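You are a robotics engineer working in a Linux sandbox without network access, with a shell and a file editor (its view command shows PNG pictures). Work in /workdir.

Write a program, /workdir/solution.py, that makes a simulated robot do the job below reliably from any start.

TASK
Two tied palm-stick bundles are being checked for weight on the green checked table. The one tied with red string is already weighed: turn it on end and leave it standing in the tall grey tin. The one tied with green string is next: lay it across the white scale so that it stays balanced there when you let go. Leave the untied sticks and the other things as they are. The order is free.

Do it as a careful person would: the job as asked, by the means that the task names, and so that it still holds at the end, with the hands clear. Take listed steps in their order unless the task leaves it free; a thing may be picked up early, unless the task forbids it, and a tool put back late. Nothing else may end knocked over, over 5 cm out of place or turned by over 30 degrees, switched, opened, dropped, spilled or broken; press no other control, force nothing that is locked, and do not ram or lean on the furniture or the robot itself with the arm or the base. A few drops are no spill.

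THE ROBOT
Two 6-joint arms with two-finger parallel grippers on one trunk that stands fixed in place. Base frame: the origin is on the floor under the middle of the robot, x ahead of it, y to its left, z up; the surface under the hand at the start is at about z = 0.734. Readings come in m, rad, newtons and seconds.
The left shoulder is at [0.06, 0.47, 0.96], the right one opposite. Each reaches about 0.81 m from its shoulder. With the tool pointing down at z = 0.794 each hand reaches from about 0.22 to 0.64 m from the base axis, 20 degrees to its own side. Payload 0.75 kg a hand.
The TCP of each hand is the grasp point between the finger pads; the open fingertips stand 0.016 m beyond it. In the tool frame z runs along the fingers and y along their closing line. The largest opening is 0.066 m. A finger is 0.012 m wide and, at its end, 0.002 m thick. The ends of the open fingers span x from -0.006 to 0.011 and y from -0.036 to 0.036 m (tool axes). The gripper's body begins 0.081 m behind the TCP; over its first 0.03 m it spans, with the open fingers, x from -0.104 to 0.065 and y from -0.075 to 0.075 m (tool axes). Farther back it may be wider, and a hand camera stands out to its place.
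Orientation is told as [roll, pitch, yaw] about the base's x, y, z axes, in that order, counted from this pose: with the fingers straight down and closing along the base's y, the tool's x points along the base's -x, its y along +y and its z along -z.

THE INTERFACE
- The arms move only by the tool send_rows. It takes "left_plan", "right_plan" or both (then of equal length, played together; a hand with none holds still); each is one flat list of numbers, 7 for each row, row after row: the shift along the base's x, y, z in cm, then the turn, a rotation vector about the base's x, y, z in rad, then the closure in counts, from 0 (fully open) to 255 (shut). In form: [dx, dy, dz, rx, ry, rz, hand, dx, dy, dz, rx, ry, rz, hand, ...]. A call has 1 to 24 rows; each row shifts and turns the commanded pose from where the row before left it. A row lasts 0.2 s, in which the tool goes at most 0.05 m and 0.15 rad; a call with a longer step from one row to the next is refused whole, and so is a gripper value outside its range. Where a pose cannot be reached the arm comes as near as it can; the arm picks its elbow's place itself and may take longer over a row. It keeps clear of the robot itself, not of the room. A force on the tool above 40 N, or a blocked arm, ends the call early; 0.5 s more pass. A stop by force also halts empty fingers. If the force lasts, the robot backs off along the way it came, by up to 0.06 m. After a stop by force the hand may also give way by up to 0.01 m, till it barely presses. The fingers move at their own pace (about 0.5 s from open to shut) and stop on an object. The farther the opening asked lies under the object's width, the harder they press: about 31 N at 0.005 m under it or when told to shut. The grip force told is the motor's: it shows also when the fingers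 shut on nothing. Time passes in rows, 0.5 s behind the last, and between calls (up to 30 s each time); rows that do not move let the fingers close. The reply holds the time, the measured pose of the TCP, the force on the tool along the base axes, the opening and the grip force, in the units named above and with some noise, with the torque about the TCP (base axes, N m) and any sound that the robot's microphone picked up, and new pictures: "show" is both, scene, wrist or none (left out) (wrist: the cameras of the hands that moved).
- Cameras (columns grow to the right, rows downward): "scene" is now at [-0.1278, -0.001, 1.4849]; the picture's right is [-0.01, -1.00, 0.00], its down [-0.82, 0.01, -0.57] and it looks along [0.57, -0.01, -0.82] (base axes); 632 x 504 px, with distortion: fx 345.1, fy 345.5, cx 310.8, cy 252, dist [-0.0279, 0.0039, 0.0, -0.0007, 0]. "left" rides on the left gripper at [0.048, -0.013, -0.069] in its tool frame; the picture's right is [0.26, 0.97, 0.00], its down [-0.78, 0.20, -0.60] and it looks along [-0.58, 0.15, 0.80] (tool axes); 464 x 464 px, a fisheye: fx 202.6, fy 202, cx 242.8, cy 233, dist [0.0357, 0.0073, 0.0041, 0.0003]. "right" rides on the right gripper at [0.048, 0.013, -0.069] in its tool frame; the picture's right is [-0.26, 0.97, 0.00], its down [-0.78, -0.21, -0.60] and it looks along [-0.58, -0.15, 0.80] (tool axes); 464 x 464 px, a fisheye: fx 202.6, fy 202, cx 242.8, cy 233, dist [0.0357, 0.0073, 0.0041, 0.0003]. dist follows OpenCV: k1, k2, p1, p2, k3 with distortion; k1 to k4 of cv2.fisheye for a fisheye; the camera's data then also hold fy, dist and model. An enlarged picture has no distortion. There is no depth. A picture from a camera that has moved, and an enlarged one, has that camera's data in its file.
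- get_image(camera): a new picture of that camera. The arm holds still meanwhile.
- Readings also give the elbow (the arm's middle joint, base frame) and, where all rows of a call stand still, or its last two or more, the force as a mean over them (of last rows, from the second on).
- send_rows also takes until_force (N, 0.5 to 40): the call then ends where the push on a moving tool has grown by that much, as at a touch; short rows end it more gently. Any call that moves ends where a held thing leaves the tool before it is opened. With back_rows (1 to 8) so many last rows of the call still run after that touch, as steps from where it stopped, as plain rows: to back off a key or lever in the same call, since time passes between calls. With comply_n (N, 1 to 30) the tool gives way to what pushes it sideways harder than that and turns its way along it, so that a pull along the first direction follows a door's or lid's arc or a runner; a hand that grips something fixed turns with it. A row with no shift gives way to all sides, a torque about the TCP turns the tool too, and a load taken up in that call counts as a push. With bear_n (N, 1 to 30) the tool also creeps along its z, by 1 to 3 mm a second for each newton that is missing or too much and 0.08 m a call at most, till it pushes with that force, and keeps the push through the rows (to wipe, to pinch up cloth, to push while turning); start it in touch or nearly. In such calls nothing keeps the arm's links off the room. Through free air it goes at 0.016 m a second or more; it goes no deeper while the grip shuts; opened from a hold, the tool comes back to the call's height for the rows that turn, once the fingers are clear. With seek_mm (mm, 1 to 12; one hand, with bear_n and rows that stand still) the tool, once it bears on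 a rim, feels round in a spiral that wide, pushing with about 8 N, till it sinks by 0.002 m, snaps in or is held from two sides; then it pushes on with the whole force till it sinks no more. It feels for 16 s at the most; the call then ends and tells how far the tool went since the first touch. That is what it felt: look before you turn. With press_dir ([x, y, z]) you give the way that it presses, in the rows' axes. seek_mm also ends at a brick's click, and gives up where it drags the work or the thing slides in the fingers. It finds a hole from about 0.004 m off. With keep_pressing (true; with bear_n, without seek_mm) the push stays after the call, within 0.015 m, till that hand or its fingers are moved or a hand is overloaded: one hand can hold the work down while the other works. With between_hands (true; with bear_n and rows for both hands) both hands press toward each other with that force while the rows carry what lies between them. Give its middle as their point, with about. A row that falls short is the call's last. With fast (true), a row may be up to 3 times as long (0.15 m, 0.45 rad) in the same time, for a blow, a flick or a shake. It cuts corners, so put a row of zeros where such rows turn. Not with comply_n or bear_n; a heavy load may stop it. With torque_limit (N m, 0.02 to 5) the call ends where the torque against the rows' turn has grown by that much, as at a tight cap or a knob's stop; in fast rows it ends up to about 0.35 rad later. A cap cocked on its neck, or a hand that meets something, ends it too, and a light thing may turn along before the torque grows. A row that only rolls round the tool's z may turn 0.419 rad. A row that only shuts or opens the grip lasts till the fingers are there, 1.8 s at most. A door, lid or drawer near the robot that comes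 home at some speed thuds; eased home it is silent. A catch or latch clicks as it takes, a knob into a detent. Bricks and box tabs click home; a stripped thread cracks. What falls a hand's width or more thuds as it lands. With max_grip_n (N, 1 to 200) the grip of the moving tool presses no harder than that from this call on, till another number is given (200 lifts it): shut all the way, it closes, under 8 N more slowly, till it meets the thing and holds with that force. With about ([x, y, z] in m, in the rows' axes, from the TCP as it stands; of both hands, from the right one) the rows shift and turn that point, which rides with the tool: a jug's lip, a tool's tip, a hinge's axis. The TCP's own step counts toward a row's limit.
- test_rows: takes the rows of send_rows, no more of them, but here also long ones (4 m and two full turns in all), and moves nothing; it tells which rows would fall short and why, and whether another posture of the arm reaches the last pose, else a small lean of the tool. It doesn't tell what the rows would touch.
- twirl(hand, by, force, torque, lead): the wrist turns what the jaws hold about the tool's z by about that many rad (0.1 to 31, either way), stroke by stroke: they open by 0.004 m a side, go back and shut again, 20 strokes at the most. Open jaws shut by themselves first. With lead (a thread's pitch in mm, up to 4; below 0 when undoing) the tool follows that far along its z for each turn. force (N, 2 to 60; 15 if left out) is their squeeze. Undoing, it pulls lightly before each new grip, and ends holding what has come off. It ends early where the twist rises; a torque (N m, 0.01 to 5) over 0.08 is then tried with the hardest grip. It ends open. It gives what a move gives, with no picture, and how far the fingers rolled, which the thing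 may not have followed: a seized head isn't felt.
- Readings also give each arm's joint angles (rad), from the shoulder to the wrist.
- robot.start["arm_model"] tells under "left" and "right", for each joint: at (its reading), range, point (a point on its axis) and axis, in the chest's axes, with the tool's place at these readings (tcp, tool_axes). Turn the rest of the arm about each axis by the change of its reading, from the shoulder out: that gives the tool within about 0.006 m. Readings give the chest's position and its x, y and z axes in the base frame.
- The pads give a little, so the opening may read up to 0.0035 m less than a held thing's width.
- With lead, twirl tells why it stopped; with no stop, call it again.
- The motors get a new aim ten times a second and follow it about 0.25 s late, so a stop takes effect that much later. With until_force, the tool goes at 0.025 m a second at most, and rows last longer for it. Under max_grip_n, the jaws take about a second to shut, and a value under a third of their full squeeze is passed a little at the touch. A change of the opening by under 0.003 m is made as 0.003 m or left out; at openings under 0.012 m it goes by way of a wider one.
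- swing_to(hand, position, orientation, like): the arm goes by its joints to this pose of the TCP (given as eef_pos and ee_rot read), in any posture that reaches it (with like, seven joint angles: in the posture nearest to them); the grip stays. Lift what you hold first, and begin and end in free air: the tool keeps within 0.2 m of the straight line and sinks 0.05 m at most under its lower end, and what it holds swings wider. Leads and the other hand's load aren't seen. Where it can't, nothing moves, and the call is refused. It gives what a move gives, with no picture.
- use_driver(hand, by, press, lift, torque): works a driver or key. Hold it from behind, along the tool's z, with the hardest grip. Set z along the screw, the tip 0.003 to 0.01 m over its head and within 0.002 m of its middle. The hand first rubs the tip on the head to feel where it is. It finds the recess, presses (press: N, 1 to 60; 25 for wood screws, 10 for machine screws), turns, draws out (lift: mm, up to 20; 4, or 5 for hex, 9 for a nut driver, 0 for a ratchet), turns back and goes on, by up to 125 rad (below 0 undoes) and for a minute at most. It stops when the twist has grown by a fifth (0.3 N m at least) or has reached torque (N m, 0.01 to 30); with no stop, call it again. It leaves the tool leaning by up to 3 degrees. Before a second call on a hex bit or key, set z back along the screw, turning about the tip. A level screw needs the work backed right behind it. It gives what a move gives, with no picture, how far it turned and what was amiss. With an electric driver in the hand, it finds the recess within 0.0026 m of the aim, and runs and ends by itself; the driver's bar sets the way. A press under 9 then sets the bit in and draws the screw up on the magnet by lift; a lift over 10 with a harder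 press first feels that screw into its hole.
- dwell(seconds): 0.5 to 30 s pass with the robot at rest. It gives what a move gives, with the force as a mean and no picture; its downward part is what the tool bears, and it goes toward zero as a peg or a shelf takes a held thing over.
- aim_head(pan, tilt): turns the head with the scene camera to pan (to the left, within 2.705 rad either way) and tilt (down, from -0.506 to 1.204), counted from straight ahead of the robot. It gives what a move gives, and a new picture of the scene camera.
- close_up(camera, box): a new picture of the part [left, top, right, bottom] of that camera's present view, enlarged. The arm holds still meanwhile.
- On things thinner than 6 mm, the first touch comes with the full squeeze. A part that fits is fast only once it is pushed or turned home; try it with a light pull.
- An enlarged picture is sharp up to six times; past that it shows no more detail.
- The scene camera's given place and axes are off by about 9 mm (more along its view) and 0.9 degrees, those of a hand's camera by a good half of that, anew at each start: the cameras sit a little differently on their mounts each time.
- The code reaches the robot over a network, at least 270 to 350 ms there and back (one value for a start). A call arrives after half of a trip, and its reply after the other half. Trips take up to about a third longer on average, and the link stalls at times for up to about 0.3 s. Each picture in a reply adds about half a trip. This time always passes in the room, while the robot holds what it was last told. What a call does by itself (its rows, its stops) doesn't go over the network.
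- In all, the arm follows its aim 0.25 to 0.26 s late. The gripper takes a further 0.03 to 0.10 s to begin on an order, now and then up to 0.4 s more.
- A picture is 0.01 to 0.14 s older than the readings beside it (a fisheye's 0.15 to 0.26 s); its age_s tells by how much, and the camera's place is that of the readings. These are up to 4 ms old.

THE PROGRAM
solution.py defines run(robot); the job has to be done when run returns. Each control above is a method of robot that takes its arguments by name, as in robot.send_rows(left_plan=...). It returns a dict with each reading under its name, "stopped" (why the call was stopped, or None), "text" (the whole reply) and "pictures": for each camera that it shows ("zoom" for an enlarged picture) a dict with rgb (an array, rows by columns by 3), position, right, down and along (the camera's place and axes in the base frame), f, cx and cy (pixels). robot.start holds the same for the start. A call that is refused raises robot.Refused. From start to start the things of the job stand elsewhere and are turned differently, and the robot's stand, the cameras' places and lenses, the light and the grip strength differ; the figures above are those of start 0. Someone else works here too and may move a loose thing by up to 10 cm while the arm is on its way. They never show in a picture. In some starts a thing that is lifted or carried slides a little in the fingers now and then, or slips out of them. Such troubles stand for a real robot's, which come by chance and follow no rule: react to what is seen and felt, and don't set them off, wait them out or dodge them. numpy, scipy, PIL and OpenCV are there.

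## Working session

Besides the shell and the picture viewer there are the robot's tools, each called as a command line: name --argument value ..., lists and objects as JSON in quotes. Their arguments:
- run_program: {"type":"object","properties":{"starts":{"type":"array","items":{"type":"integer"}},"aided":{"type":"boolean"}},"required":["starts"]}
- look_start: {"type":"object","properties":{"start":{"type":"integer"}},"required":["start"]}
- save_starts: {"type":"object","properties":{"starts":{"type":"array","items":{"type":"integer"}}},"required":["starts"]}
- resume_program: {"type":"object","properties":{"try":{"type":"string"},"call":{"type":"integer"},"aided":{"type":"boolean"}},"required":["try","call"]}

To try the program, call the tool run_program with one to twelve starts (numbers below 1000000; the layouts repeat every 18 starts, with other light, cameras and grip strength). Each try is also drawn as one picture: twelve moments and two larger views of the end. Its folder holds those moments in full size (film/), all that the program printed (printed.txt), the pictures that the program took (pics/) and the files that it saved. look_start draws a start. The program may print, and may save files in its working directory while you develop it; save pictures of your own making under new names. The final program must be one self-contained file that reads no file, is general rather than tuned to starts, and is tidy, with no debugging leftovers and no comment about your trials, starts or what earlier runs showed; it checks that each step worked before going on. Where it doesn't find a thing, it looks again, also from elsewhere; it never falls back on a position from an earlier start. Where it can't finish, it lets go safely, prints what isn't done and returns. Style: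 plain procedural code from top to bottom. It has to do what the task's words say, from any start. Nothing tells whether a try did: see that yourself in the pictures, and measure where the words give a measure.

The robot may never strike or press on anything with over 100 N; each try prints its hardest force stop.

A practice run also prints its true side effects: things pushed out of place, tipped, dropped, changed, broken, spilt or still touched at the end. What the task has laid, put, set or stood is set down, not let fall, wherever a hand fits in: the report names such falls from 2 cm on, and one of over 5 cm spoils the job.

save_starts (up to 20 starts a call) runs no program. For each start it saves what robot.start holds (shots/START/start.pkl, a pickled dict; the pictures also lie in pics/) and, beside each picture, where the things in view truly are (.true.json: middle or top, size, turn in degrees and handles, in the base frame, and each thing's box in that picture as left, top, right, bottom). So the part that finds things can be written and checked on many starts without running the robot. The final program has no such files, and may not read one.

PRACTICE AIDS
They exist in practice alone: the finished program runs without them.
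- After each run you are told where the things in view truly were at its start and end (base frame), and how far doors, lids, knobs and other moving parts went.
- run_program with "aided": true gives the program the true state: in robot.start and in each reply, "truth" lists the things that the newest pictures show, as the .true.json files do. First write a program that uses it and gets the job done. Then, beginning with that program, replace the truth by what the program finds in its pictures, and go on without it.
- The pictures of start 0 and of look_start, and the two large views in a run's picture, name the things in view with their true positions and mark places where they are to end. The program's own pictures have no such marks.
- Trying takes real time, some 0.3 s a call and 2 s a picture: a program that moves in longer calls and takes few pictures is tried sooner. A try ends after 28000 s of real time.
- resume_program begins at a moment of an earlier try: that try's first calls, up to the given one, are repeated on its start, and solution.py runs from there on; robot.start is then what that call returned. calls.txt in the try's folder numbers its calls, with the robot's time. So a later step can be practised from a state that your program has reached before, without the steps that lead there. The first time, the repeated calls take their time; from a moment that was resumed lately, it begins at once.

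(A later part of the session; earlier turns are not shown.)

View /tmp/a.png

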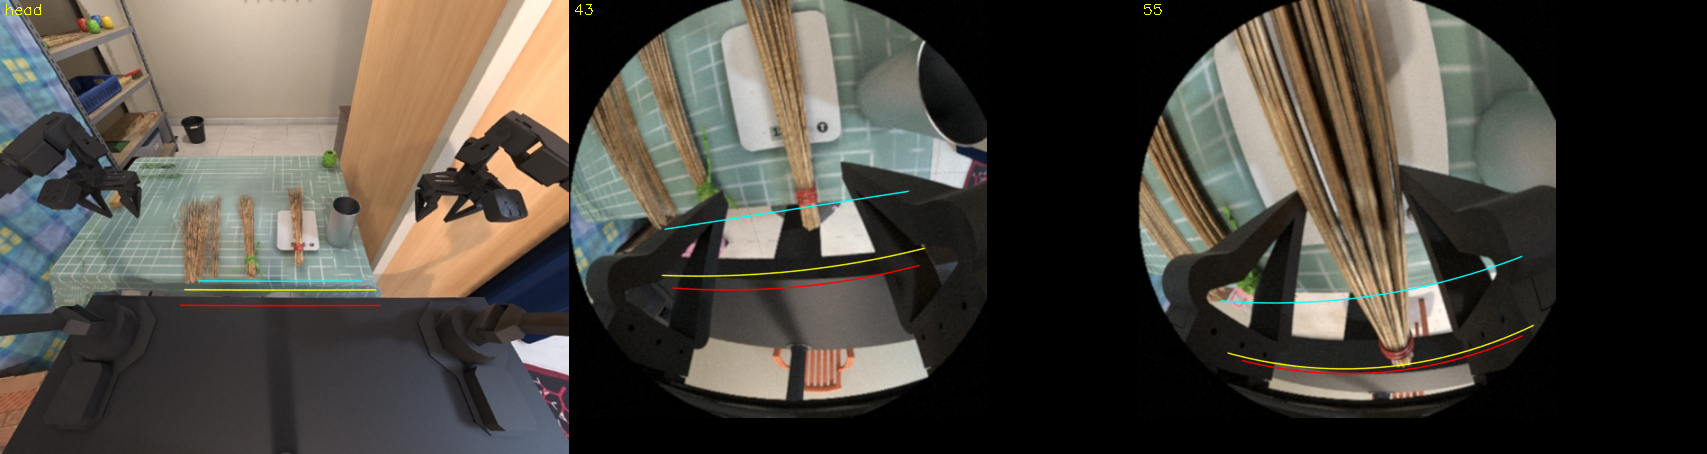

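```bash
cd /workdir/dev; cat build.sh; wc -l p*.py spy.py; cat p1_head.py
```

```text
cd /workdir/dev; cat p1_head.py p2_see.py p3_move.py p4_plan.py p5_do.py spy.py > ../solution.py; python3 -m py_compile ../solution.py && rm -rf ../__pycache__
   98 p1_head.py
  270 p2_see.py
   91 p3_move.py
   78 p4_plan.py
  266 p5_do.py
   15 prof.py
   39 spy.py
  857 total
"""Stand the red-tied bundle in the tin, then lay the green-tied bundle across the scale.

A bundle's pose is (butt, frame): the middle of its cut end, and a matrix whose columns point
along the sticks, across the fan and out of the fan's flat side.
"""
import cv2
import numpy as np
from scipy.ndimage import map_coordinates
from scipy.optimize import least_squares, minimize
from scipy.spatial.transform import Rotation

X, Y, Z = np.eye(3)
DEG = np.pi / 180

# The things, in metres. Places on a bundle are counted from its butt.
TABLE_Z = 0.74
PAN_Z = TABLE_Z + 0.018
SCALE_HALF = np.array([0.11, 0.085])
PAN_MIDDLE = np.array([0.018, 0, 0])
TARE_BUTTON = np.array([-0.086, -0.055, 0])
TIN_RADIUS = 0.048
TIN_DEPTH = 0.187
RIM_Z = TABLE_Z + 0.19
LENGTH = 0.48
TAPER = {"red": 0.071, "green": 0.054}
AXIS_HEIGHT = 0.017
BALANCE_AT = 0.255
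TIE_AT = 0.068
TIE_RADIUS = 0.019

# The arms, and the hand in its tool frame.
SHOULDER = {"left": np.array([0.06, 0.47, 0.96]), "right": np.array([0.06, -0.47, 0.96])}
PARKED = {"left": np.array([0.25, 0.38, 1.12]), "right": np.array([0.23, -0.33, 1.13])}
EASY_REACH = 0.572
WRIST_TO_TCP = 0.2
OPEN, SHUT = 0, 255
EMPTY_GRIP = 0.018
FINGERS_DOWN = np.diag([-1.0, 1.0, -1.0])
CAMERA_TO_BUTT = np.diag([1.0, -1.0, -1.0])
HAND_OUTLINE = np.array([[x, side * y, z] for side in (-1, 1) for z in (-0.08, -0.12, -0.155)
                         for x, y in ((-0.1, 0.025), (-0.025, 0.075), (0.025, 0.075), (0.065, 0.035))])
FINGERTIP_OUTLINE = np.array([[0.0109, 0.0469, -0.005], [0.008, 0.0338, 0.016],
                              [-0.0016, 0.034, 0.016], [-0.0099, 0.0367, -0.005]])

# Least and greatest grasp (place on the bundle, pitch, roll) for each job, and the lean in the tin.
LAY_GRASPS = np.array([[0.237, -28 * DEG, -10 * DEG], [0.27, 28 * DEG, 10 * DEG]])
STAND_GRASPS = np.array([[0.23, -16 * DEG, -15 * DEG], [0.27, 16 * DEG, 15 * DEG]])
LEAN = 9 * DEG


# ---------------------------------------------------------------- geometry

def unit(v):
    return v / np.linalg.norm(v, axis=-1, keepdims=True)


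def turn(vector):
    return Rotation.from_rotvec(vector).as_matrix()


def turn_between(a, b):
    return Rotation.from_matrix(b @ a.T).as_rotvec()


def heading(v):
    return np.arctan2(v[1], v[0])


def half_width(colour, s):
    return np.maximum(0.015, 0.0208 + TAPER[colour] * (s - 0.2))


def half_thickness(s):
    return np.interp(s, [0.1, 0.4], [0.016, 0.012])


def point_at(pose, s):
    return pose[0] + s * pose[1][:, 0]


def lying(point, s, yaw):
    """The pose of a level bundle that has its place s at this point."""
    frame = turn(yaw * Z)
    return point - s * frame[:, 0], frame


def compose(outer, inner):
    return outer[0] + outer[1] @ inner[0], outer[1] @ inner[1]


def inverse(pose):
    return -pose[0] @ pose[1], pose[1].T


def tool_pose(reply, hand):
    tilt = Rotation.from_euler("xyz", reply[hand + "_ee_rot"]).as_matrix()
    return np.array(reply[hand + "_eef_pos"]), tilt @ FINGERS_DOWN
```

```bash
cd /workdir/dev; cat p2_see.py
```

```text
# ---------------------------------------------------------------- seeing

def project(view, points):
    """Pixels (column, row) of points in the base frame."""
    d = points - view["position"]
    x, y, z = d @ view["right"], d @ view["down"], d @ view["along"]
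    k = view.get("dist", np.zeros(5))
    if view.get("model") == "fisheye":
        r = np.hypot(x, y) + 1e-9
        t = np.arctan2(r, z)
        gain = t * (1 + k[0] * t ** 2 + k[1] * t ** 4 + k[2] * t ** 6 + k[3] * t ** 8) / r
        u, v = x * gain, y * gain
    else:
        u, v = x / np.maximum(z, 1e-3), y / np.maximum(z, 1e-3)
        r2 = np.minimum(u * u + v * v, 3)
        gain = 1 + k[0] * r2 + k[1] * r2 ** 2 + k[4] * r2 ** 3
        u, v = (u * gain + 2 * k[2] * u * v + k[3] * (r2 + 2 * u * u),
                v * gain + 2 * k[3] * u * v + k[2] * (r2 + 2 * v * v))
    return np.stack([view["cx"] + view["f"] * u, view["cy"] + view.get("fy", view["f"]) * v], -1)


def sample(view, layer, points):
    """A layer's values where the points show; 0 outside the picture."""
    pixels = project(view, points)
    return map_coordinates(view[layer], [pixels[..., 1], pixels[..., 0]], order=1)


def plane_grid(middle, half, z, step):
    offsets = np.arange(-half, half, step)
    x, y = np.meshgrid(middle[0] + offsets, middle[1] + offsets, indexing="ij")
    return np.stack([x, y, np.full_like(x, z)], -1)


def log_colours(picture):
    return np.log(cv2.GaussianBlur(picture["rgb"].astype(np.float32), (0, 0), 0.8) + 6)


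def colour_cast(picture):
    """How far a camera's colours are off, judged by the green cloth."""
    pixels = project(picture, plane_grid([0.6, 0.1], 0.3, TABLE_Z, 0.005)).reshape(-1, 2).T[::-1]
    r, g, b = (map_coordinates(c, pixels, order=1) for c in np.moveaxis(log_colours(picture), -1, 0))
    cloth = g > np.percentile(g, 90) - 0.6
    cloth &= r - g <= np.median((r - g)[cloth])
    return np.array([np.median((r - g)[cloth]) + 0.12, 0, np.median((b - g)[cloth]) + 0.07])


def make_view(picture, cast):
    """The picture's camera data with one layer for each colour that matters."""
    r, g, b = np.moveaxis(log_colours(picture) - cast, -1, 0)
    top = np.maximum(r, g)
    lit = np.clip((top - np.percentile(top, 85) + 1.35) / 0.3, 0, 1)
    green = (g - r > 0.1) * (g - b > 0.35) * (g > 3.8) * 1.0
    return dict(picture, light=g, lit=lit, green=green, hidden=np.zeros(g.shape),
                wood=np.clip((r - b - 0.17) / 0.25, 0, 1) * np.clip((r - g + 0.05) / 0.1, 0, 1),
                red=(r - g > 0.42) * (g - b < 0.75 * (r - g) - 0.1) * (r > 3.8) * 1.0,
                cloth=np.clip((g - r - 0.02) / 0.06, 0, 1) * (g - b < 0.25) * lit)


def camera_offset(view, position, axes):
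    """Where a hand's camera truly sits, from its open fingertips: a shift in the tool frame."""
    share = np.linspace(0.15, 0.85, 6)[:, None]
    points, outward = [], []
    for side in (-1, 1):
        corners = position + (FINGERTIP_OUTLINE * [1, side, 1]) @ axes.T
        for a, b in zip(corners, corners[1:]):
            normal = unit(np.cross(b - a, a - view["position"]))
            points += list(a + share * (b - a))
            outward += [normal * np.sign(normal @ (a - corners.mean(0)))] * len(share)
    points, outward = np.array(points), np.array(outward)

    def contrast(shifts, gap):
        at = points - (shifts @ axes.T)[..., None, :]
        step = sample(view, "light", at + gap * outward) - sample(view, "light", at - gap * outward)
        return np.tanh(step / 0.9).mean(-1)

    span = np.arange(-0.018, 0.0181, 0.0015)
    shifts = np.stack(np.meshgrid(span, span, span), -1).reshape(-1, 3)
    best = shifts[np.argmax(contrast(shifts, 0.0012))]
    best = minimize(lambda shift: -contrast(shift, 0.0006), best, method="Nelder-Mead",
                    options={"initial_simplex": best + 0.001 * np.eye(4, 3), "xatol": 1e-4}).x
    return best if contrast(best, 0.0012) > 0.5 else np.zeros(3)


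def step_position(profiles, inner, outer):
    """For each profile: the index at which it drops most sharply, and by how much."""
    kernel = np.r_[np.full(inner, 1 / inner), np.full(outer, -1 / outer)]
    drops = np.lib.stride_tricks.sliding_window_view(profiles, inner + outer, axis=-1) @ kernel
    return drops.argmax(-1) + inner - 0.5, drops.max(-1)


def search_bundle(view, colour, z):
    """The rough pose of the bundle with a tie of this colour lying anywhere on the table."""
    grid = plane_grid([0.62, 0.1], 0.65, z + 0.7 * TIE_RADIUS, 0.003)
    ties = cv2.morphologyEx((sample(view, colour, grid) > 0.4).astype(np.uint8), cv2.MORPH_CLOSE, np.ones((3, 3)))
    ties = cv2.morphologyEx(ties, cv2.MORPH_OPEN, np.ones((5, 5)))
    count, labels, stats, _ = cv2.connectedComponentsWithStats(ties)
    s = np.arange(0.02, 0.38, 0.01)[:, None]
    inside = np.stack(np.broadcast_arrays(s - TIE_AT, half_width(colour, s) * [-0.6, 0, 0.6], 0), -1).reshape(-1, 3)
    beside = np.stack(np.broadcast_arrays(s - TIE_AT, (half_width(colour, s) + 0.014) * [-1, 1], 0), -1).reshape(-1, 3)
    frames = turn(np.arange(0, 360, 1.5)[:, None] * DEG * Z)

    def woodiness(tie, pattern):
        points = tie + pattern @ frames.transpose(0, 2, 1)
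        lit = sample(view, "lit", points)
        return (sample(view, "wood", points) * lit).sum(-1) / np.maximum(lit.sum(-1), 0.5 * len(pattern))

    best, pose = 0.55, None
    for label in range(1, count):
        if 30 < stats[label, cv2.CC_STAT_AREA] < 900:
            tie = grid[labels == label].mean(0) - 0.7 * TIE_RADIUS * Z
            scores = woodiness(tie, inside) - 0.55 * woodiness(tie, beside)
            if scores.max() > best:
                best, frame = scores.max(), frames[scores.argmax()]
                pose = tie - TIE_AT * frame[:, 0], frame
    return pose


def tie_pixel(view, colour, near):
    """The middle of the tie that shows next to a point, without its loose ends."""
    size = view["f"] * TIE_RADIUS / np.linalg.norm(near - view["position"])
    wide, narrow = (cv2.getStructuringElement(cv2.MORPH_ELLIPSE, (int(size * k) | 1,) * 2) for k in (0.3, 0.55))
    mask = cv2.morphologyEx(view[colour].astype(np.uint8), cv2.MORPH_CLOSE, wide)
    _, _, stats, middles = cv2.connectedComponentsWithStats(cv2.morphologyEx(mask, cv2.MORPH_OPEN, narrow))
    away = np.linalg.norm(middles - project(view, near), axis=1)
    fits = [i for i in range(1, len(stats)) if 0.4 < stats[i, cv2.CC_STAT_AREA] / size ** 2 < 9
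            and away[i] < 2.5 * size + 0.05 * view["f"]]
    return middles[min(fits, key=lambda i: away[i])] if fits else None


def tie_front(view, pose):
    """The spot of a bundle's tie that faces the camera."""
    middle = point_at(pose, TIE_AT)
    toward = view["position"] - middle
    return middle + 0.7 * TIE_RADIUS * unit(toward - (toward @ pose[1][:, 0]) * pose[1][:, 0])


def silhouette(view, colour, pose, s):
    """For places along a bundle: its middle, the way to its edge as seen, and how far that is."""
    butt, frame = pose
    middles = butt + s[:, None] * frame[:, 0]
    toward = view["position"] - butt
    toward -= (toward @ frame[:, 0]) * frame[:, 0]
    sideways = unit(np.cross(toward, frame[:, 0]))
    wide, deep = (np.hypot(half_width(colour, s) * (v @ frame[:, 1]), half_thickness(s) * (v @ frame[:, 2]))
                  for v in (sideways, unit(toward)))
    return middles, sideways, wide / np.sqrt(np.maximum(1 - deep ** 2 / (toward @ toward), 0.5))


def fit_bundle(view, colour, guess, anchor, slack):
    """Fit a bundle's outline and tie to a picture, or return None.

    slack tells how far the guess may be off at the place `anchor`: along, across and up (m),
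    then in slope and in heading (rad).
    """
    tie = tie_pixel(view, colour, point_at(guess, TIE_AT))
    if tie is None:
        return None
    slack = np.r_[slack, 0.002]
    stations = np.tile(np.r_[0.012, 0.024, 0.036, np.arange(0.1, 0.33, 0.008)], 2)
    sides = np.repeat([-1, 1], len(stations) // 2)

    def posed(x):
        frame = guess[1] @ turn([0, x[3], x[4]])
        return guess[0] + guess[1] @ (x[:3] + anchor * X) - anchor * frame[:, 0], frame

    def misfit(x, edges, s, side):
        _, frame = pose = posed(x)
        middles, sideways, widths = silhouette(view, colour, pose, s)
        off = project(view, tie_front(view, pose)) - tie
        gaps = ((edges - view["position"]) * np.cross(
            frame[:, 0], unit(middles + (side * (widths + x[5]))[:, None] * sideways - view["position"]))).sum(-1)
        gaps /= np.linalg.norm(np.cross(frame[:, 0], unit(edges - view["position"])), axis=-1)
        gaps /= 0.0006 + np.linalg.norm(edges - view["position"], axis=-1) / view["f"]
        return np.r_[x / slack, off / [3, 1.5], np.sign(gaps) * np.sqrt(np.log1p(gaps ** 2))]

    x = least_squares(misfit, np.zeros(6), x_scale=slack, args=(np.zeros((0, 3)), stations[:0], sides[:0])).x
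    for reach in (0.02, 0.01, 0.005):
        middles, sideways, widths = silhouette(view, colour, posed(x), stations)
        offsets = widths[:, None] + x[5] + np.arange(-reach - 0.002, reach + 0.006, 0.0002)
        across = sides[:, None] * sideways
        index, drop = step_position(sample(view, "wood", middles[:, None] + offsets[..., None] * across[:, None]), 10, 30)
        edges = middles + (offsets[:, 0] + 0.0002 * index)[:, None] * across
        good = (drop > 0.45) & (sample(view, "lit", edges + 0.004 * across) > 0.5)
        if min(good[sides < 0].sum(), good[sides > 0].sum()) < 7:
            view["dev"] = dict(edges=edges[good], tie=tie, x=x)  # dev
            return None
        fit = least_squares(misfit, x, x_scale=slack, args=(edges[good], stations[good], sides[good]))
        x = fit.x
    view["dev"] = dict(edges=edges[good], s=stations[good], side=sides[good], res=fit.fun, tie=tie, x=x)  # dev
    return posed(x) if np.median(np.abs(fit.fun[8:])) < 0.9 else None


def refit_by_tie(view, pose, grip):
    """The red bundle's pose after it may have slid or turned about the place where it is gripped, or None."""
    toward = unit((view["position"] - pose[0]) @ pose[1] * [0, 1, 1])
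    arc = turn(np.linspace(-1.3, 1.3, 9)[:, None] * X) @ toward
    on_tie = np.vstack([(TIE_AT + ds - grip) * X + TIE_RADIUS * arc for ds in (-0.008, 0, 0.008)])
    beside = np.vstack([(TIE_AT + ds - grip) * X + 0.016 * arc for ds in (-0.04, 0.035)])
    moves = np.stack(np.meshgrid(np.linspace(-0.03, 0.03, 9), np.linspace(-0.25, 0.25, 51),
                                 np.linspace(-0.08, 0.08, 17)), -1).reshape(-1, 3)
    frames = (pose[1] @ turn(moves * [0, 1, 1])).transpose(0, 2, 1)
    on, off = (sample(view, "red", point_at(pose, grip) + (points - (moves * X)[:, None]) @ frames).mean(-1)
               for points in (on_tie, beside))
    scores = on - off - 0.03 * (moves[:, 0] / 0.015) ** 2
    view["dev_tie"] = scores.max()  # dev
    if scores.max() < 0.35:
        return None
    move = np.average(moves, axis=0, weights=np.exp(scores / 0.04))
    view["dev_move"] = move  # dev
    frame = pose[1] @ turn(move * [0, 1, 1])
    return point_at(pose, grip) - (grip + move[0]) * frame[:, 0], frame


def find_scale(view, near, reach):
    """The scale's middle and frame (x away from its display), or None."""
    step = 0.004
    grid = plane_grid(near, reach + 0.17, PAN_Z, step)
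    seen = sample(view, "lit", grid) * (1 - sample(view, "wood", grid))
    light = sample(view, "light", grid)
    white = 2 * np.clip(light - np.median(light[seen > 0.5]), -0.15, 0.25)
    white = (seen * (white + 0.5 - sample(view, "cloth", grid))).astype(np.float32)
    patch = plane_grid([0, 0], 0.162, 0, step) + [step / 2, step / 2, 0]

    def outside(points):
        corner = np.abs(points[..., :2]) - SCALE_HALF + 0.02
        return np.linalg.norm(np.maximum(corner, 0), axis=-1) + np.minimum(corner.max(-1), 0) - 0.02

    best, found = 0.6, None
    for yaw in np.arange(-90, 90, 3) * DEG:
        distance = outside(patch @ turn(yaw * Z))
        inner, outer = (distance < 0) & (distance > -0.035), (distance > 0) & (distance < 0.025)
        scores = cv2.filter2D(white, -1, inner / inner.sum() - outer / outer.sum(), borderType=cv2.BORDER_CONSTANT)
        scores[np.linalg.norm(grid[..., :2] - near[:2], axis=-1) > reach] = 0
        if scores.max() > best:
            best, found = scores.max(), (grid.reshape(-1, 3)[scores.argmax()], turn(yaw * Z))
    view["dev_scale"] = best  # dev
    return found


def find_tin(view, near, reach, least_seen):
    """The middle of the tin's mouth, a dark disc at the height of its rim, or None.

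    least_seen is the share of the rim that must show past whatever the layer "hidden" marks.
    """
    rim = TIN_RADIUS * turn(np.arange(0, 360, 5)[:, None] * DEG * Z)[:, :, 0]

    def contrast(middles, gap):
        outer, inner = (middles[..., None, :] + k * rim for k in (1 + gap, 1 - gap))
        seen = (1 - sample(view, "hidden", outer)) * (1 - sample(view, "hidden", inner))
        steps = np.tanh((sample(view, "light", outer) - sample(view, "light", inner)) / 0.4)
        return (seen * steps).mean(-1) / np.maximum(seen.mean(-1), least_seen)

    grid = plane_grid(near, reach, near[2], 0.005).reshape(-1, 3)
    best = grid[np.argmax(contrast(grid, 0.16))]
    for gap in (0.1, 0.05):
        best = minimize(lambda middle: ((middle[2] - near[2]) / 0.07) ** 2 - contrast(middle, gap), best,
                        method="Nelder-Mead", options={"initial_simplex": best + 0.004 * np.eye(4, 3), "xatol": 2e-4}).x
    view["dev_tin"] = contrast(best, 0.08)  # dev
    return best if contrast(best, 0.08) > 0.6 else None


def hide_bundle_and_hand(view, pose, axes):
    """Mark in the view what the held red bundle and the gripper's rail cover."""
    middles, sideways, widths = silhouette(view, "red", pose, np.linspace(0, 0.3, 16))
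    edge = (widths + 0.004)[:, None] * sideways
    ways = np.linspace(-1.2, 1.2, 13)[:, None]
    rail = view["position"] + np.vstack([-X + ways * Y - 0.02 * Z, (-X + ways * Y - 0.8 * Z)[::-1]]) @ axes.T
    for outline in (np.vstack([middles + edge, (middles - edge)[::-1]]), rail):
        cv2.fillPoly(view["hidden"], [project(view, outline).round().astype(np.int32)], 1)
```

```bash
cd /workdir/dev; cat p3_move.py p4_plan.py
```

```text
# ---------------------------------------------------------------- moving and looking

def send(bot, hand, shift, rotation, pace=0.04, **options):
    """One straight move in rows of at most `pace` metres. False if it was stopped."""
    count = int(max(np.linalg.norm(shift) / pace, np.linalg.norm(rotation) / (3.5 * pace))) + 1
    row = [float(v) for v in (*(100 * shift / count), *(rotation / count), bot["closure"][hand])]
    for done in range(0, count, 24):
        bot["reply"] = bot["robot"].send_rows(**{hand + "_plan": row * min(24, count - done)}, **options)
        if bot["reply"]["stopped"]:
            return False
    return True


def go(bot, hand, position, axes=None, tolerance=0.015, tries=3, pace=0.04, **options):
    """Move to a pose. The soft joints fall short, so what is left of the way is sent again."""
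    for _ in range(tries):
        here, now = tool_pose(bot["reply"], hand)
        free = send(bot, hand, position - here, np.zeros(3) if axes is None else turn_between(now, axes), pace, **options)
        trace_move(bot, hand, position, axes)  # dev
        if np.linalg.norm(tool_pose(bot["reply"], hand)[0] - position) < tolerance:
            return True
        if not free:
            break
    return False


def wrist_yaw(hand, position, axes):
    """The hand's heading, counted the way round that its last joint can turn; and that joint's turn."""
    outward = heading(position - WRIST_TO_TCP * axes[:, 2] - SHOULDER[hand])
    twist = (heading(axes[:, 1]) - outward + np.pi / 2) % (2 * np.pi) - np.pi
    return outward + twist, twist


def travel(bot, hand, position, axes):
    """A long move through free air, with the wrist turning the way round that it can."""
    here, now = tool_pose(bot["reply"], hand)
    yaw = wrist_yaw(hand, position, axes)[0] - wrist_yaw(hand, here, now)[0]
    if abs(yaw) > 2:
        go(bot, hand, (here + position) / 2, turn(yaw / 2 * Z) @ now, tries=1)
    return go(bot, hand, position, axes, tolerance=0.02)


def set_grip(bot, hand, closure):
    """Open or shut a hand; returns its opening."""
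    bot["closure"][hand] = closure
    send(bot, hand, np.zeros(3), np.zeros(3))
    return bot["reply"][hand + "_grip_width"]


def cross_over(bot, hand, position, axes):
    """Take an empty hand to a pose by a way that runs sideways only close to the trunk, clear of the tin."""
    here, now = tool_pose(bot["reply"], hand)
    outer = max(here, position, key=lambda point: point[0])
    if abs(here[1] - position[1]) > 0.1:
        travel(bot, hand, np.array([PARKED[hand][0], outer[1], PARKED[hand][2]]), now if outer is here else axes)
    return travel(bot, hand, position, axes)


def park(bot, hand):
    """Take an empty hand up and out of the head camera's view."""
    if np.linalg.norm(tool_pose(bot["reply"], hand)[0] - PARKED[hand]) > 0.04:
        cross_over(bot, hand, PARKED[hand], CAMERA_TO_BUTT)


def hand_view(bot, hand):
    picture = bot["robot"].get_image(camera=hand)["pictures"][hand]
    position = picture["position"] + tool_pose(bot["reply"], hand)[1] @ bot["camera"][hand]
    return make_view(dict(picture, position=position), bot["cast"][hand])


def head_view(bot, pan):
    """An enlarged picture of the table from the head camera."""
    picture = bot["robot"].aim_head(pan=pan, tilt=0.85)["pictures"]["scene"]
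    corners = np.array([[0.25, 0.45, TABLE_Z], [0.25, -0.4, TABLE_Z], [0.95, 0, RIM_Z], [0.35, -0.4, RIM_Z]])
    pixels = np.clip(project(picture, corners @ turn(pan * Z).T), 0, np.array(picture["rgb"].shape[1::-1]) - 1)
    box = [int(v) for v in (*pixels.min(0), *pixels.max(0))]
    picture = bot["robot"].close_up(camera="scene", box=box)["pictures"]["zoom"]
    return make_view(picture, colour_cast(picture))


def set_up(robot):
    """The robot with its last readings and what its first pictures tell of the hands' cameras."""
    bot = {"robot": robot, "reply": robot.start, "closure": {}, "cast": {}, "camera": {}}
    for hand in SHOULDER:
        picture = robot.start["pictures"][hand]
        bot["closure"][hand] = OPEN
        bot["cast"][hand] = colour_cast(picture)
        bot["camera"][hand] = camera_offset(make_view(picture, bot["cast"][hand]), *tool_pose(robot.start, hand))
    return bot


# ---------------------------------------------------------------- planning

def hand_pose(pose, grasp):
    """The hand's pose for a grasp (place on the bundle, pitch, roll), its lower fingertip on the ground."""
    s, pitch, roll = grasp
    height = 0.017 * np.cos(roll) + 0.035 * abs(np.sin(roll)) - AXIS_HEIGHT
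    return compose(pose, (np.array([s, -height * np.tan(roll), height]),
                          turn(roll * X) @ turn(-pitch * Y) @ CAMERA_TO_BUTT))


def strain(hand, pose, grasp, things):
    """By how many metres a grasp overstretches the arm, overturns the wrist and crowds tin and button."""
    position, axes = hand_pose(pose, grasp)
    reach = np.linalg.norm(position - WRIST_TO_TCP * axes[:, 2] - SHOULDER[hand])
    twist = abs(wrist_yaw(hand, position, axes)[1])
    body = position + HAND_OUTLINE @ axes.T - things["tin"]
    to_tin = np.hypot(np.linalg.norm(body[:, :2], axis=1) - TIN_RADIUS, np.maximum(body[:, 2], 0)).min()
    fingers = position + np.array([[0, -0.035, 0.016], [0, -0.02, 0.016], [0, 0.02, 0.016], [0, 0.035, 0.016]]) @ axes.T
    to_button = np.linalg.norm((fingers - compose(things["scale"], (TARE_BUTTON, np.eye(3)))[0])[:, :2], axis=1).min()
    return np.maximum([reach - EASY_REACH, 0.01 * (twist - 2.9), 0.025 - to_tin, 0.035 - to_button], 0)


def stand_misfit(grasp, pose, things):
    wishes = (grasp - [BALANCE_AT, 0, 0]) / [0.01, 10 * DEG, 5 * DEG]
    return np.r_[wishes, strain("right", pose, grasp, things) / 0.002]


def plan_standing(pose, things):
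    """The right hand's grasp for standing a bundle in the tin, and how awkward it is."""
    fit = least_squares(stand_misfit, STAND_GRASPS.mean(0) + 0.01, args=(pose, things),
                        bounds=STAND_GRASPS, x_scale=np.ptp(STAND_GRASPS, axis=0))
    return fit.x, fit.cost


def on_scale(scale, spot):
    """The pose of a bundle that lies on the scale; spot is (x, y, yaw) of its balance point from the pan's middle."""
    return compose(scale, lying(PAN_MIDDLE + [spot[0], spot[1], AXIS_HEIGHT], BALANCE_AT, spot[2]))


def plan_laying(pose, things, to_stand):
    """Hand, grasp and spot for laying a bundle on the scale: to stay, or to be taken from there to the tin."""
    def misfit(x, hand):
        laid = on_scale(things["scale"], x[3:6])
        button = compose(inverse(laid), compose(things["scale"], (TARE_BUTTON, np.eye(3))))[0]
        to_tin = min(np.linalg.norm((point_at(laid, s) - things["tin"])[:2]) for s in np.linspace(0.2, LENGTH, 15))
        crowding = np.maximum([0.04 - abs(button[1]), 0.125 - to_tin], 0)
        strains = np.r_[strain(hand, pose, x[:3], things), strain(hand, laid, x[:3], things), crowding]
        wishes = x[:6] - [BALANCE_AT, 0, 0, 0, 0, 0]
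        wishes /= [0.012, 15 * DEG, 5 * DEG, 0.04 if to_stand else 0.01, 0.012, 7 * DEG]
        return np.r_[wishes, strains / 0.002, stand_misfit(x[6:], laid, things) if to_stand else x[6:] - first[6:]]

    spots = np.array([[-0.055, -0.04, -20 * DEG], [0.04, 0.04, 20 * DEG]])
    low, high = np.hstack([LAY_GRASPS, spots, STAND_GRASPS])
    first = (low + high) / 2 + 0.01
    fits = {hand: least_squares(misfit, first, bounds=(low, high), x_scale=high - low, args=(hand,)) for hand in SHOULDER}
    hand = min(fits, key=lambda hand: fits[hand].cost)
    things["dev_fit"] = fits[hand]  # dev
    return hand, fits[hand].x[:3], fits[hand].x[3:6]


def upright(held, tin, depth, up=Z):
    """The right hand's pose that has the held bundle's butt this deep in the middle of the tin.

    The bundle leans toward the robot so far that it meets the rim as it reaches the bottom. The hand
    points as far to the right as it can reach, which keeps the arm off what stands beside the table.
    """
    def posed(azimuth, depth):
        axes = turn(azimuth * Z) @ turn(-90 * DEG * Y) @ CAMERA_TO_BUTT
        axes = turn(np.cross(axes @ held[1][:, 0], turn(-LEAN * Y) @ up)) @ axes
        return tin - depth * np.sin(LEAN) * X - axes @ point_at(held, depth), axes

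    for azimuth in np.arange(-15, 16, 5) * DEG:
        position, axes = posed(azimuth, -0.06)
        if np.linalg.norm(position - WRIST_TO_TCP * axes[:, 2] - SHOULDER["right"]) < EASY_REACH - 0.02:
            break
    return posed(azimuth, depth)
```

```bash
cd /workdir/dev; cat p5_do.py spy.py; cat tr.sh
```

```text
# ---------------------------------------------------------------- finding the things

def ground_under(point, scale):
    on_it = scale is not None and all(np.abs(compose(inverse(scale), (point, np.eye(3)))[0][:2]) < SCALE_HALF + 0.01)
    return PAN_Z if on_it else TABLE_Z


def stands_in(view, tin):
    """Whether sticks show in the tin's dark mouth."""
    mouth = plane_grid(tin, TIN_RADIUS, tin[2], 0.003)
    mouth = mouth[np.linalg.norm(mouth - tin, axis=-1) < 0.9 * TIN_RADIUS]
    view["dev_stands"] = np.mean(sample(view, "wood", mouth) * sample(view, "lit", mouth))  # dev
    return np.mean(sample(view, "wood", mouth) * sample(view, "lit", mouth)) > 0.1


def survey(bot):
    """Find scale, tin and bundles with the head camera; what is missing is sought from elsewhere."""
    things = {"scale": None, "tin": None, "red": None, "green": None, "standing": False}
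    for camera, aim in (("head", 0.0), ("head", -0.25), ("head", 0.25), ("right", -0.15), ("left", 0.15)):
        for hand in SHOULDER:
            park(bot, hand)
        if camera == "head":
            view = head_view(bot, aim)
        else:
            travel(bot, camera, np.array([0.26, aim, 1.1]), turn(-55 * DEG * Y) @ CAMERA_TO_BUTT)
            view = hand_view(bot, camera)
        if things["scale"] is None:
            things["scale"] = find_scale(view, np.array([0.55, 0, PAN_Z]), 0.3)
        if things["tin"] is None:
            things["tin"] = find_tin(view, np.array([0.6, -0.2, RIM_Z]), 0.35, 0.55)
        for colour in ("red", "green"):
            pose = None if things[colour] else search_bundle(view, colour, TABLE_Z + AXIS_HEIGHT)
            if pose and ground_under(point_at(pose, BALANCE_AT), things["scale"]) == PAN_Z:
                pose = search_bundle(view, colour, PAN_Z + AXIS_HEIGHT)
            things[colour] = things[colour] or pose
        if things["tin"] is not None and not things["red"]:
            things["standing"] = things["standing"] or stands_in(view, things["tin"])
        note("survey", camera, *(k[0] + str(v if not isinstance(v, tuple) else (v[0].round(3), round(heading(v[1][:, 0]) / DEG))) for k, v in things.items()), np.array([view.get(k, 0) for k in ("dev_scale", "dev_tin", "dev_stands")]).round(2))  # dev
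        if things["scale"] and things["tin"] is not None and things["green"] and (things["red"] or things["standing"]):
            break
    return things


def sight_lying(bot, hand, colour, pose, s):
    """A lying bundle's pose as the hand's camera sees it, or None if it isn't where it was."""
    view = hand_view(bot, hand)
    seen = fit_bundle(view, colour, pose, s, [0.03, 0.03, 0.003, 0.03, 0.08])
    note("sight", seen and (point_at(seen, s), round(heading(seen[1][:, 0]) / DEG, 1), view["dev"]["x"][3:]), pose=seen)  # dev
    return seen and lying(np.r_[point_at(seen, s)[:2], pose[0][2]], s, heading(seen[1][:, 0]))


def follow(bot, held):
    """A picture from the right hand, and the red bundle's pose in that hand now.

    The pose is None once the bundle is lost, or has turned too far to go into the tin.
    """
    view, tool = hand_view(bot, "right"), tool_pose(bot["reply"], "right")
    pose = compose(tool, held)
    tie = tie_pixel(view, "red", point_at(pose, TIE_AT))
    note("follow", tie, project(view, tie_front(view, pose)), bot["reply"]["right_grip_width"], pose=pose)  # dev
    true_things("red-tied stick bundle", "tall stick tin")  # dev
    if tie is None or not holds(bot, "right"):
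        return view, None
    grip = inverse(held)[0][0]

    def slid(x):
        frame = pose[1] @ turn([0, x[1], x[2]])
        return point_at(pose, grip) - (grip + x[0]) * frame[:, 0], frame

    x = least_squares(lambda x: np.r_[x / [0.008, 0.1, 0.05], project(view, tie_front(view, slid(x))) - tie], np.zeros(3)).x
    held = compose(inverse(tool), slid(x))
    note("slid", x[0].round(4), (x[1:] / DEG).round(1), "pitch %.1f" % (np.arcsin(held[1][2, 0]) / DEG), pose=slid(x))  # dev
    return view, held if abs(held[1][2, 0]) < np.sin(21 * DEG) else None


# ---------------------------------------------------------------- handling

def holds(bot, hand):
    return bot["reply"][hand + "_grip_width"] > EMPTY_GRIP


def above(target, frame, height):
    """A place over a hand pose: back along the fingers, and toward the shoulder so that no joint turns back."""
    position, axes = target
    lean = (frame[:, 1] @ axes[:, 2]) / axes[2, 2]
    return position + height * (Z - 0.4 * X) + min(height, 0.045) * lean * frame[:, 1]


def touch_down(bot, hand, position, gap):
    """Come down to a gap over a place, then feel for the ground; returns how high over the place it was met."""
    go(bot, hand, position + gap * Z, tolerance=0.006, tries=2, pace=0.01)
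    rows = {hand + "_plan": [0, 0, 0, 0, 0, 0, bot["closure"][hand]] * 12}
    for _ in range(3):
        before = tool_pose(bot["reply"], hand)[0][2]
        bot["reply"] = bot["robot"].send_rows(**rows, bear_n=2, press_dir=[0, 0, -1])
        trace_move(bot, hand, position, None)  # dev
        after = tool_pose(bot["reply"], hand)[0][2]
        if before - after < 0.003 or (before - after < 0.025 and after < position[2] + 0.004):
            break
    return after - position[2]


def let_go(bot, hand, frame):
    """Open the hand and lift it off a lying bundle."""
    set_grip(bot, hand, OPEN)
    here = tool_pose(bot["reply"], hand)
    go(bot, hand, above(here, frame, 0.045), pace=0.015)
    go(bot, hand, above(here, frame, 0.2), tolerance=0.04)


def pick(bot, hand, colour, pose, grasp):
    """Come down on a lying bundle, looking on the way, and shut the hand. Returns its pose in the hand, or None."""
    s, start = grasp[0], point_at(pose, grasp[0])
    target = hand_pose(pose, grasp)
    if not cross_over(bot, hand, above(target, pose[1], 0.21), target[1]):
        return None
    for height in (0.11, 0.045, None):
        pose = sight_lying(bot, hand, colour, pose, s)
        if not pose or np.linalg.norm(point_at(pose, s) - start) > 0.06:
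            let_go(bot, hand, np.eye(3))
            return None
        target = hand_pose(pose, grasp)
        if height:
            go(bot, hand, above(target, pose[1], height), target[1], tolerance=0.008)
    across = pose[1][:, 1]
    for _ in range(5):
        here, axes = tool_pose(bot["reply"], hand)
        off = (above((target[0], axes), pose[1], here[2] - target[0][2]) - here) @ across
        note("off", round(off, 4))  # dev
        if abs(off) < 0.003:
            break
        send(bot, hand, off * across, np.zeros(3))
    height = touch_down(bot, hand, target[0], 0.012)
    if height < 0.014 and set_grip(bot, hand, SHUT) > EMPTY_GRIP:
        butt, frame = compose(inverse(tool_pose(bot["reply"], hand)), (pose[0] + height * Z, pose[1]))
        note("held", bot["reply"][hand + "_grip_width"], inverse((butt, frame))[0])  # dev
        true_things("red-tied stick bundle" if colour == "red" else "tied stick bundle")  # dev
        return butt - point_at((butt, frame), s)[1] * Y, frame
    let_go(bot, hand, pose[1])
    return None


def put_down(bot, hand, target, frame):
    """Bring the hand down to a pose in which its bundle lies on something, and let go."""
    if holds(bot, hand):
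        go(bot, hand, above(target, frame, 0.035), target[1], tolerance=0.006, pace=0.02)
        touch_down(bot, hand, target[0], 0.012)
    let_go(bot, hand, frame)


def lay_on_scale(bot, colour, things, hand, grasp, spot):
    """Take a lying bundle and lay it across the scale."""
    note("lay", colour, hand, grasp, spot)  # dev
    if not pick(bot, hand, colour, things[colour], grasp):
        return
    here, _ = tool_pose(bot["reply"], hand)
    go(bot, hand, np.r_[here[:2], PAN_Z + 0.075], pace=0.02)
    scale = things["scale"]
    for height in (0.08, 0.06, None):
        seen = find_scale(hand_view(bot, hand), scale[0], 0.13)
        note("scale", seen and (seen[0], round(heading(seen[1][:, 0]) / DEG)), bot["reply"][hand + "_grip_width"], scale=seen)  # dev
        scale = seen or scale
        laid = on_scale(scale, spot)
        target = hand_pose(laid, grasp)
        if height and holds(bot, hand):
            travel(bot, hand, above(target, laid[1], height), target[1])
    put_down(bot, hand, target, laid[1])


def lower_into_tin(bot, held, tin):
    """Carry the upright red bundle over the tin and down into it. True once it stands on the bottom."""
    for aside in ([-0.03, 0.07, 0], [-0.1, 0.03, 0], [0, 0, 0]):
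        position, axes = upright(held, tin, -0.07)
        travel(bot, "right", position + aside, axes)
        view, held = follow(bot, held)
        seen = held and find_tin(view, tin, 0.14, 0.62)
        note("tin", seen, view.get("dev_tin"), tin=seen)  # dev
        if not held or seen is not None:
            break
    depths, up, first = [-0.06, -0.025, 0.03, 0.1, 0.15], Z, None
    for _ in range(11):
        if not held or seen is None:
            return False
        tin = np.r_[seen[:2], np.clip(seen[2], RIM_Z - 0.02, RIM_Z + 0.02)]
        if not depths:
            return touch_down(bot, "right", upright(held, tin, TIN_DEPTH, up)[0], 0.02) < 0.04
        inside = depths[0] > 0
        go(bot, "right", *upright(held, tin, depths[0], up), tolerance=0.012, tries=2, pace=0.02)
        view, held = follow(bot, held)
        seen = held and find_tin(view, tin, 0.03 if inside else 0.14, 0.5 if inside else 0.62)
        if held and seen is not None:
            here, _ = tool_pose(bot["reply"], "right")
            off = upright(held, seen, depths[0], up)[0] - here
            if first is None or not inside and np.linalg.norm(seen - tin) > 0.02:
                first = seen, here[2]
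            elif first[1] - here[2] > 0.07:
                # The tin seems to drift as the hand sinks, by as much as the hand is truly tilted.
                up = unit(Z + np.clip((seen - first[0]) * [1, 1, 0] / (first[1] - here[2]), -0.12, 0.12))
            note("tin", depths[0], seen, round(view.get("dev_tin"), 2), off, "up", (up[:2] / DEG).round(1), tin=seen)  # dev
            if inside or np.linalg.norm(off[:2]) < (0.012 if depths[0] > -0.05 else 0.025):
                depths.pop(0)
    return False


def stand_in_tin(bot, things, grasp):
    """Take the red bundle, turn it on end and stand it in the tin; failing that, lay it back."""
    note("stand", grasp)  # dev
    held = pick(bot, "right", "red", things["red"], grasp)
    if not held:
        return
    taken = tool_pose(bot["reply"], "right")
    lifted = above(taken, things["red"][1], 0.2)
    go(bot, "right", above(taken, things["red"][1], 0.05), pace=0.02)
    _, held = follow(bot, held)
    if held:
        go(bot, "right", lifted, tolerance=0.04)
        if lower_into_tin(bot, held, things["tin"]):
            true_things("red-tied stick bundle", "tall stick tin")  # dev
            set_grip(bot, "right", OPEN)
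            here, axes = tool_pose(bot["reply"], "right")
            go(bot, "right", here - 0.1 * unit(axes[:, 2] * [1, 1, 0]), pace=0.015)
            return
        here, axes = tool_pose(bot["reply"], "right")
        go(bot, "right", np.r_[here[:2], RIM_Z + grasp[0] + 0.06], pace=0.02)
        travel(bot, "right", lifted, taken[1])
    put_down(bot, "right", taken, things["red"][1])


def lies_across(things, margin):
    """Whether the green bundle lies across the scale with its balance point this near the pan's middle."""
    point, frame = compose(inverse(things["scale"]), (point_at(things["green"], BALANCE_AT), things["green"][1]))
    note("balance", point - PAN_MIDDLE)  # dev
    return all(np.abs(point - PAN_MIDDLE)[:2] < margin) and abs(frame[0, 0]) > 0.9


def run(robot):
    bot = set_up(robot)
    things = survey(bot)

    for attempt in range(8):
        if not things["red"] or not things["scale"] or things["tin"] is None:
            break
        grasp, awkward = plan_standing(things["red"], things)
        hand, first_grasp, spot = plan_laying(things["red"], things, to_stand=True)
        if awkward < plan_standing(on_scale(things["scale"], spot), things)[1] + 4.5 + 3 * attempt:
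            stand_in_tin(bot, things, grasp)
        else:
            lay_on_scale(bot, "red", things, hand, first_grasp, spot)
        things = survey(bot)

    for margin in (0.03, 0.03, 0.04, 0.04, 0.05, 0.05, 0.05):
        if not things["green"] or not things["scale"] or things["tin"] is None or lies_across(things, margin):
            break
        if things["red"] and ground_under(point_at(things["red"], BALANCE_AT), things["scale"]) == PAN_Z:
            break
        lay_on_scale(bot, "green", things, *plan_laying(things["green"], things, to_stand=False))
        things = survey(bot)

    for hand in SHOULDER:
        park(bot, hand)
    if not things["standing"]:
        print("Not done: the red-tied bundle is not seen standing in the tin.")
    if not (things["green"] and things["scale"] and lies_across(things, 0.06)):
        print("Not done: the green-tied bundle is not seen balanced on the scale.")


import pickle, time, traceback
np.set_printoptions(precision=4, suppress=True, linewidth=220)
LOG = []
TRACE = []
def say(*a): TRACE.append(' '.join(str(x) for x in a))
class Spy:
    def __init__(self, robot):
        self._r = robot; self.start = robot.start; self.Refused = robot.Refused; self.n = 0
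        LOG.append(('start', {}, robot.start))
    def __getattr__(self, name):
        def f(**kw):
            r = getattr(self._r, name)(**kw); self.n += 1
            LOG.append((name, kw, r))
            if r.get('stopped'): say('   #%d STOPPED' % self.n, r['stopped'])
            return r
        return f
def note(tag, *a, **kw):
    LOG.append(('note', dict(kw, tag=tag), a)); say('#%d' % sum(l[0] not in ('note', 'start') for l in LOG), tag, *a)
def trace_move(bot, hand, position, axes):
    r = bot['reply']; p, R = tool_pose(r, hand)
    say('   #%d %s t %.1f to' % (bot['robot'].n, hand, r['clock']), np.round(position, 3), 'err', np.round((p - position) * 1000).astype(int),
          '' if axes is None else np.round(turn_between(axes, R) / DEG, 1), 'F', np.round(r[hand + '_ft_force']).astype(int), 'w', r[hand + '_grip_width'],
          'q', np.round(np.delete(r[hand + '_joint angles'], 2), 2))
def true_things(*names):
    for l in LOG[::-1]:
        if l[0] != 'note' and l[2].get('truth'):
            for t in l[2]['truth']:
                if t['name'] in names: say('      TRUE', t['name'], t['centre'], t['yaw'], t['tilt'], t['foot_top_z'])
            return
_run = run
def run(robot):
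    try:
        _run(Spy(robot))
    except Exception:
        print(traceback.format_exc())
    open('trace.txt', 'w').write('\n'.join(TRACE) + '\n')
    pickle.dump(LOG, open('log.pkl', 'wb'))
sed -e 's/array//g; s/np.float64//g; s/np.float32//g; s/  */ /g; s/ the commanded pose now lies.*//; s/stopped in row//; s/the force on the tool changed by as much as was asked;/touch/' /workdir/runs/$1/trace.txt | cut -c1-${2:-200}
```

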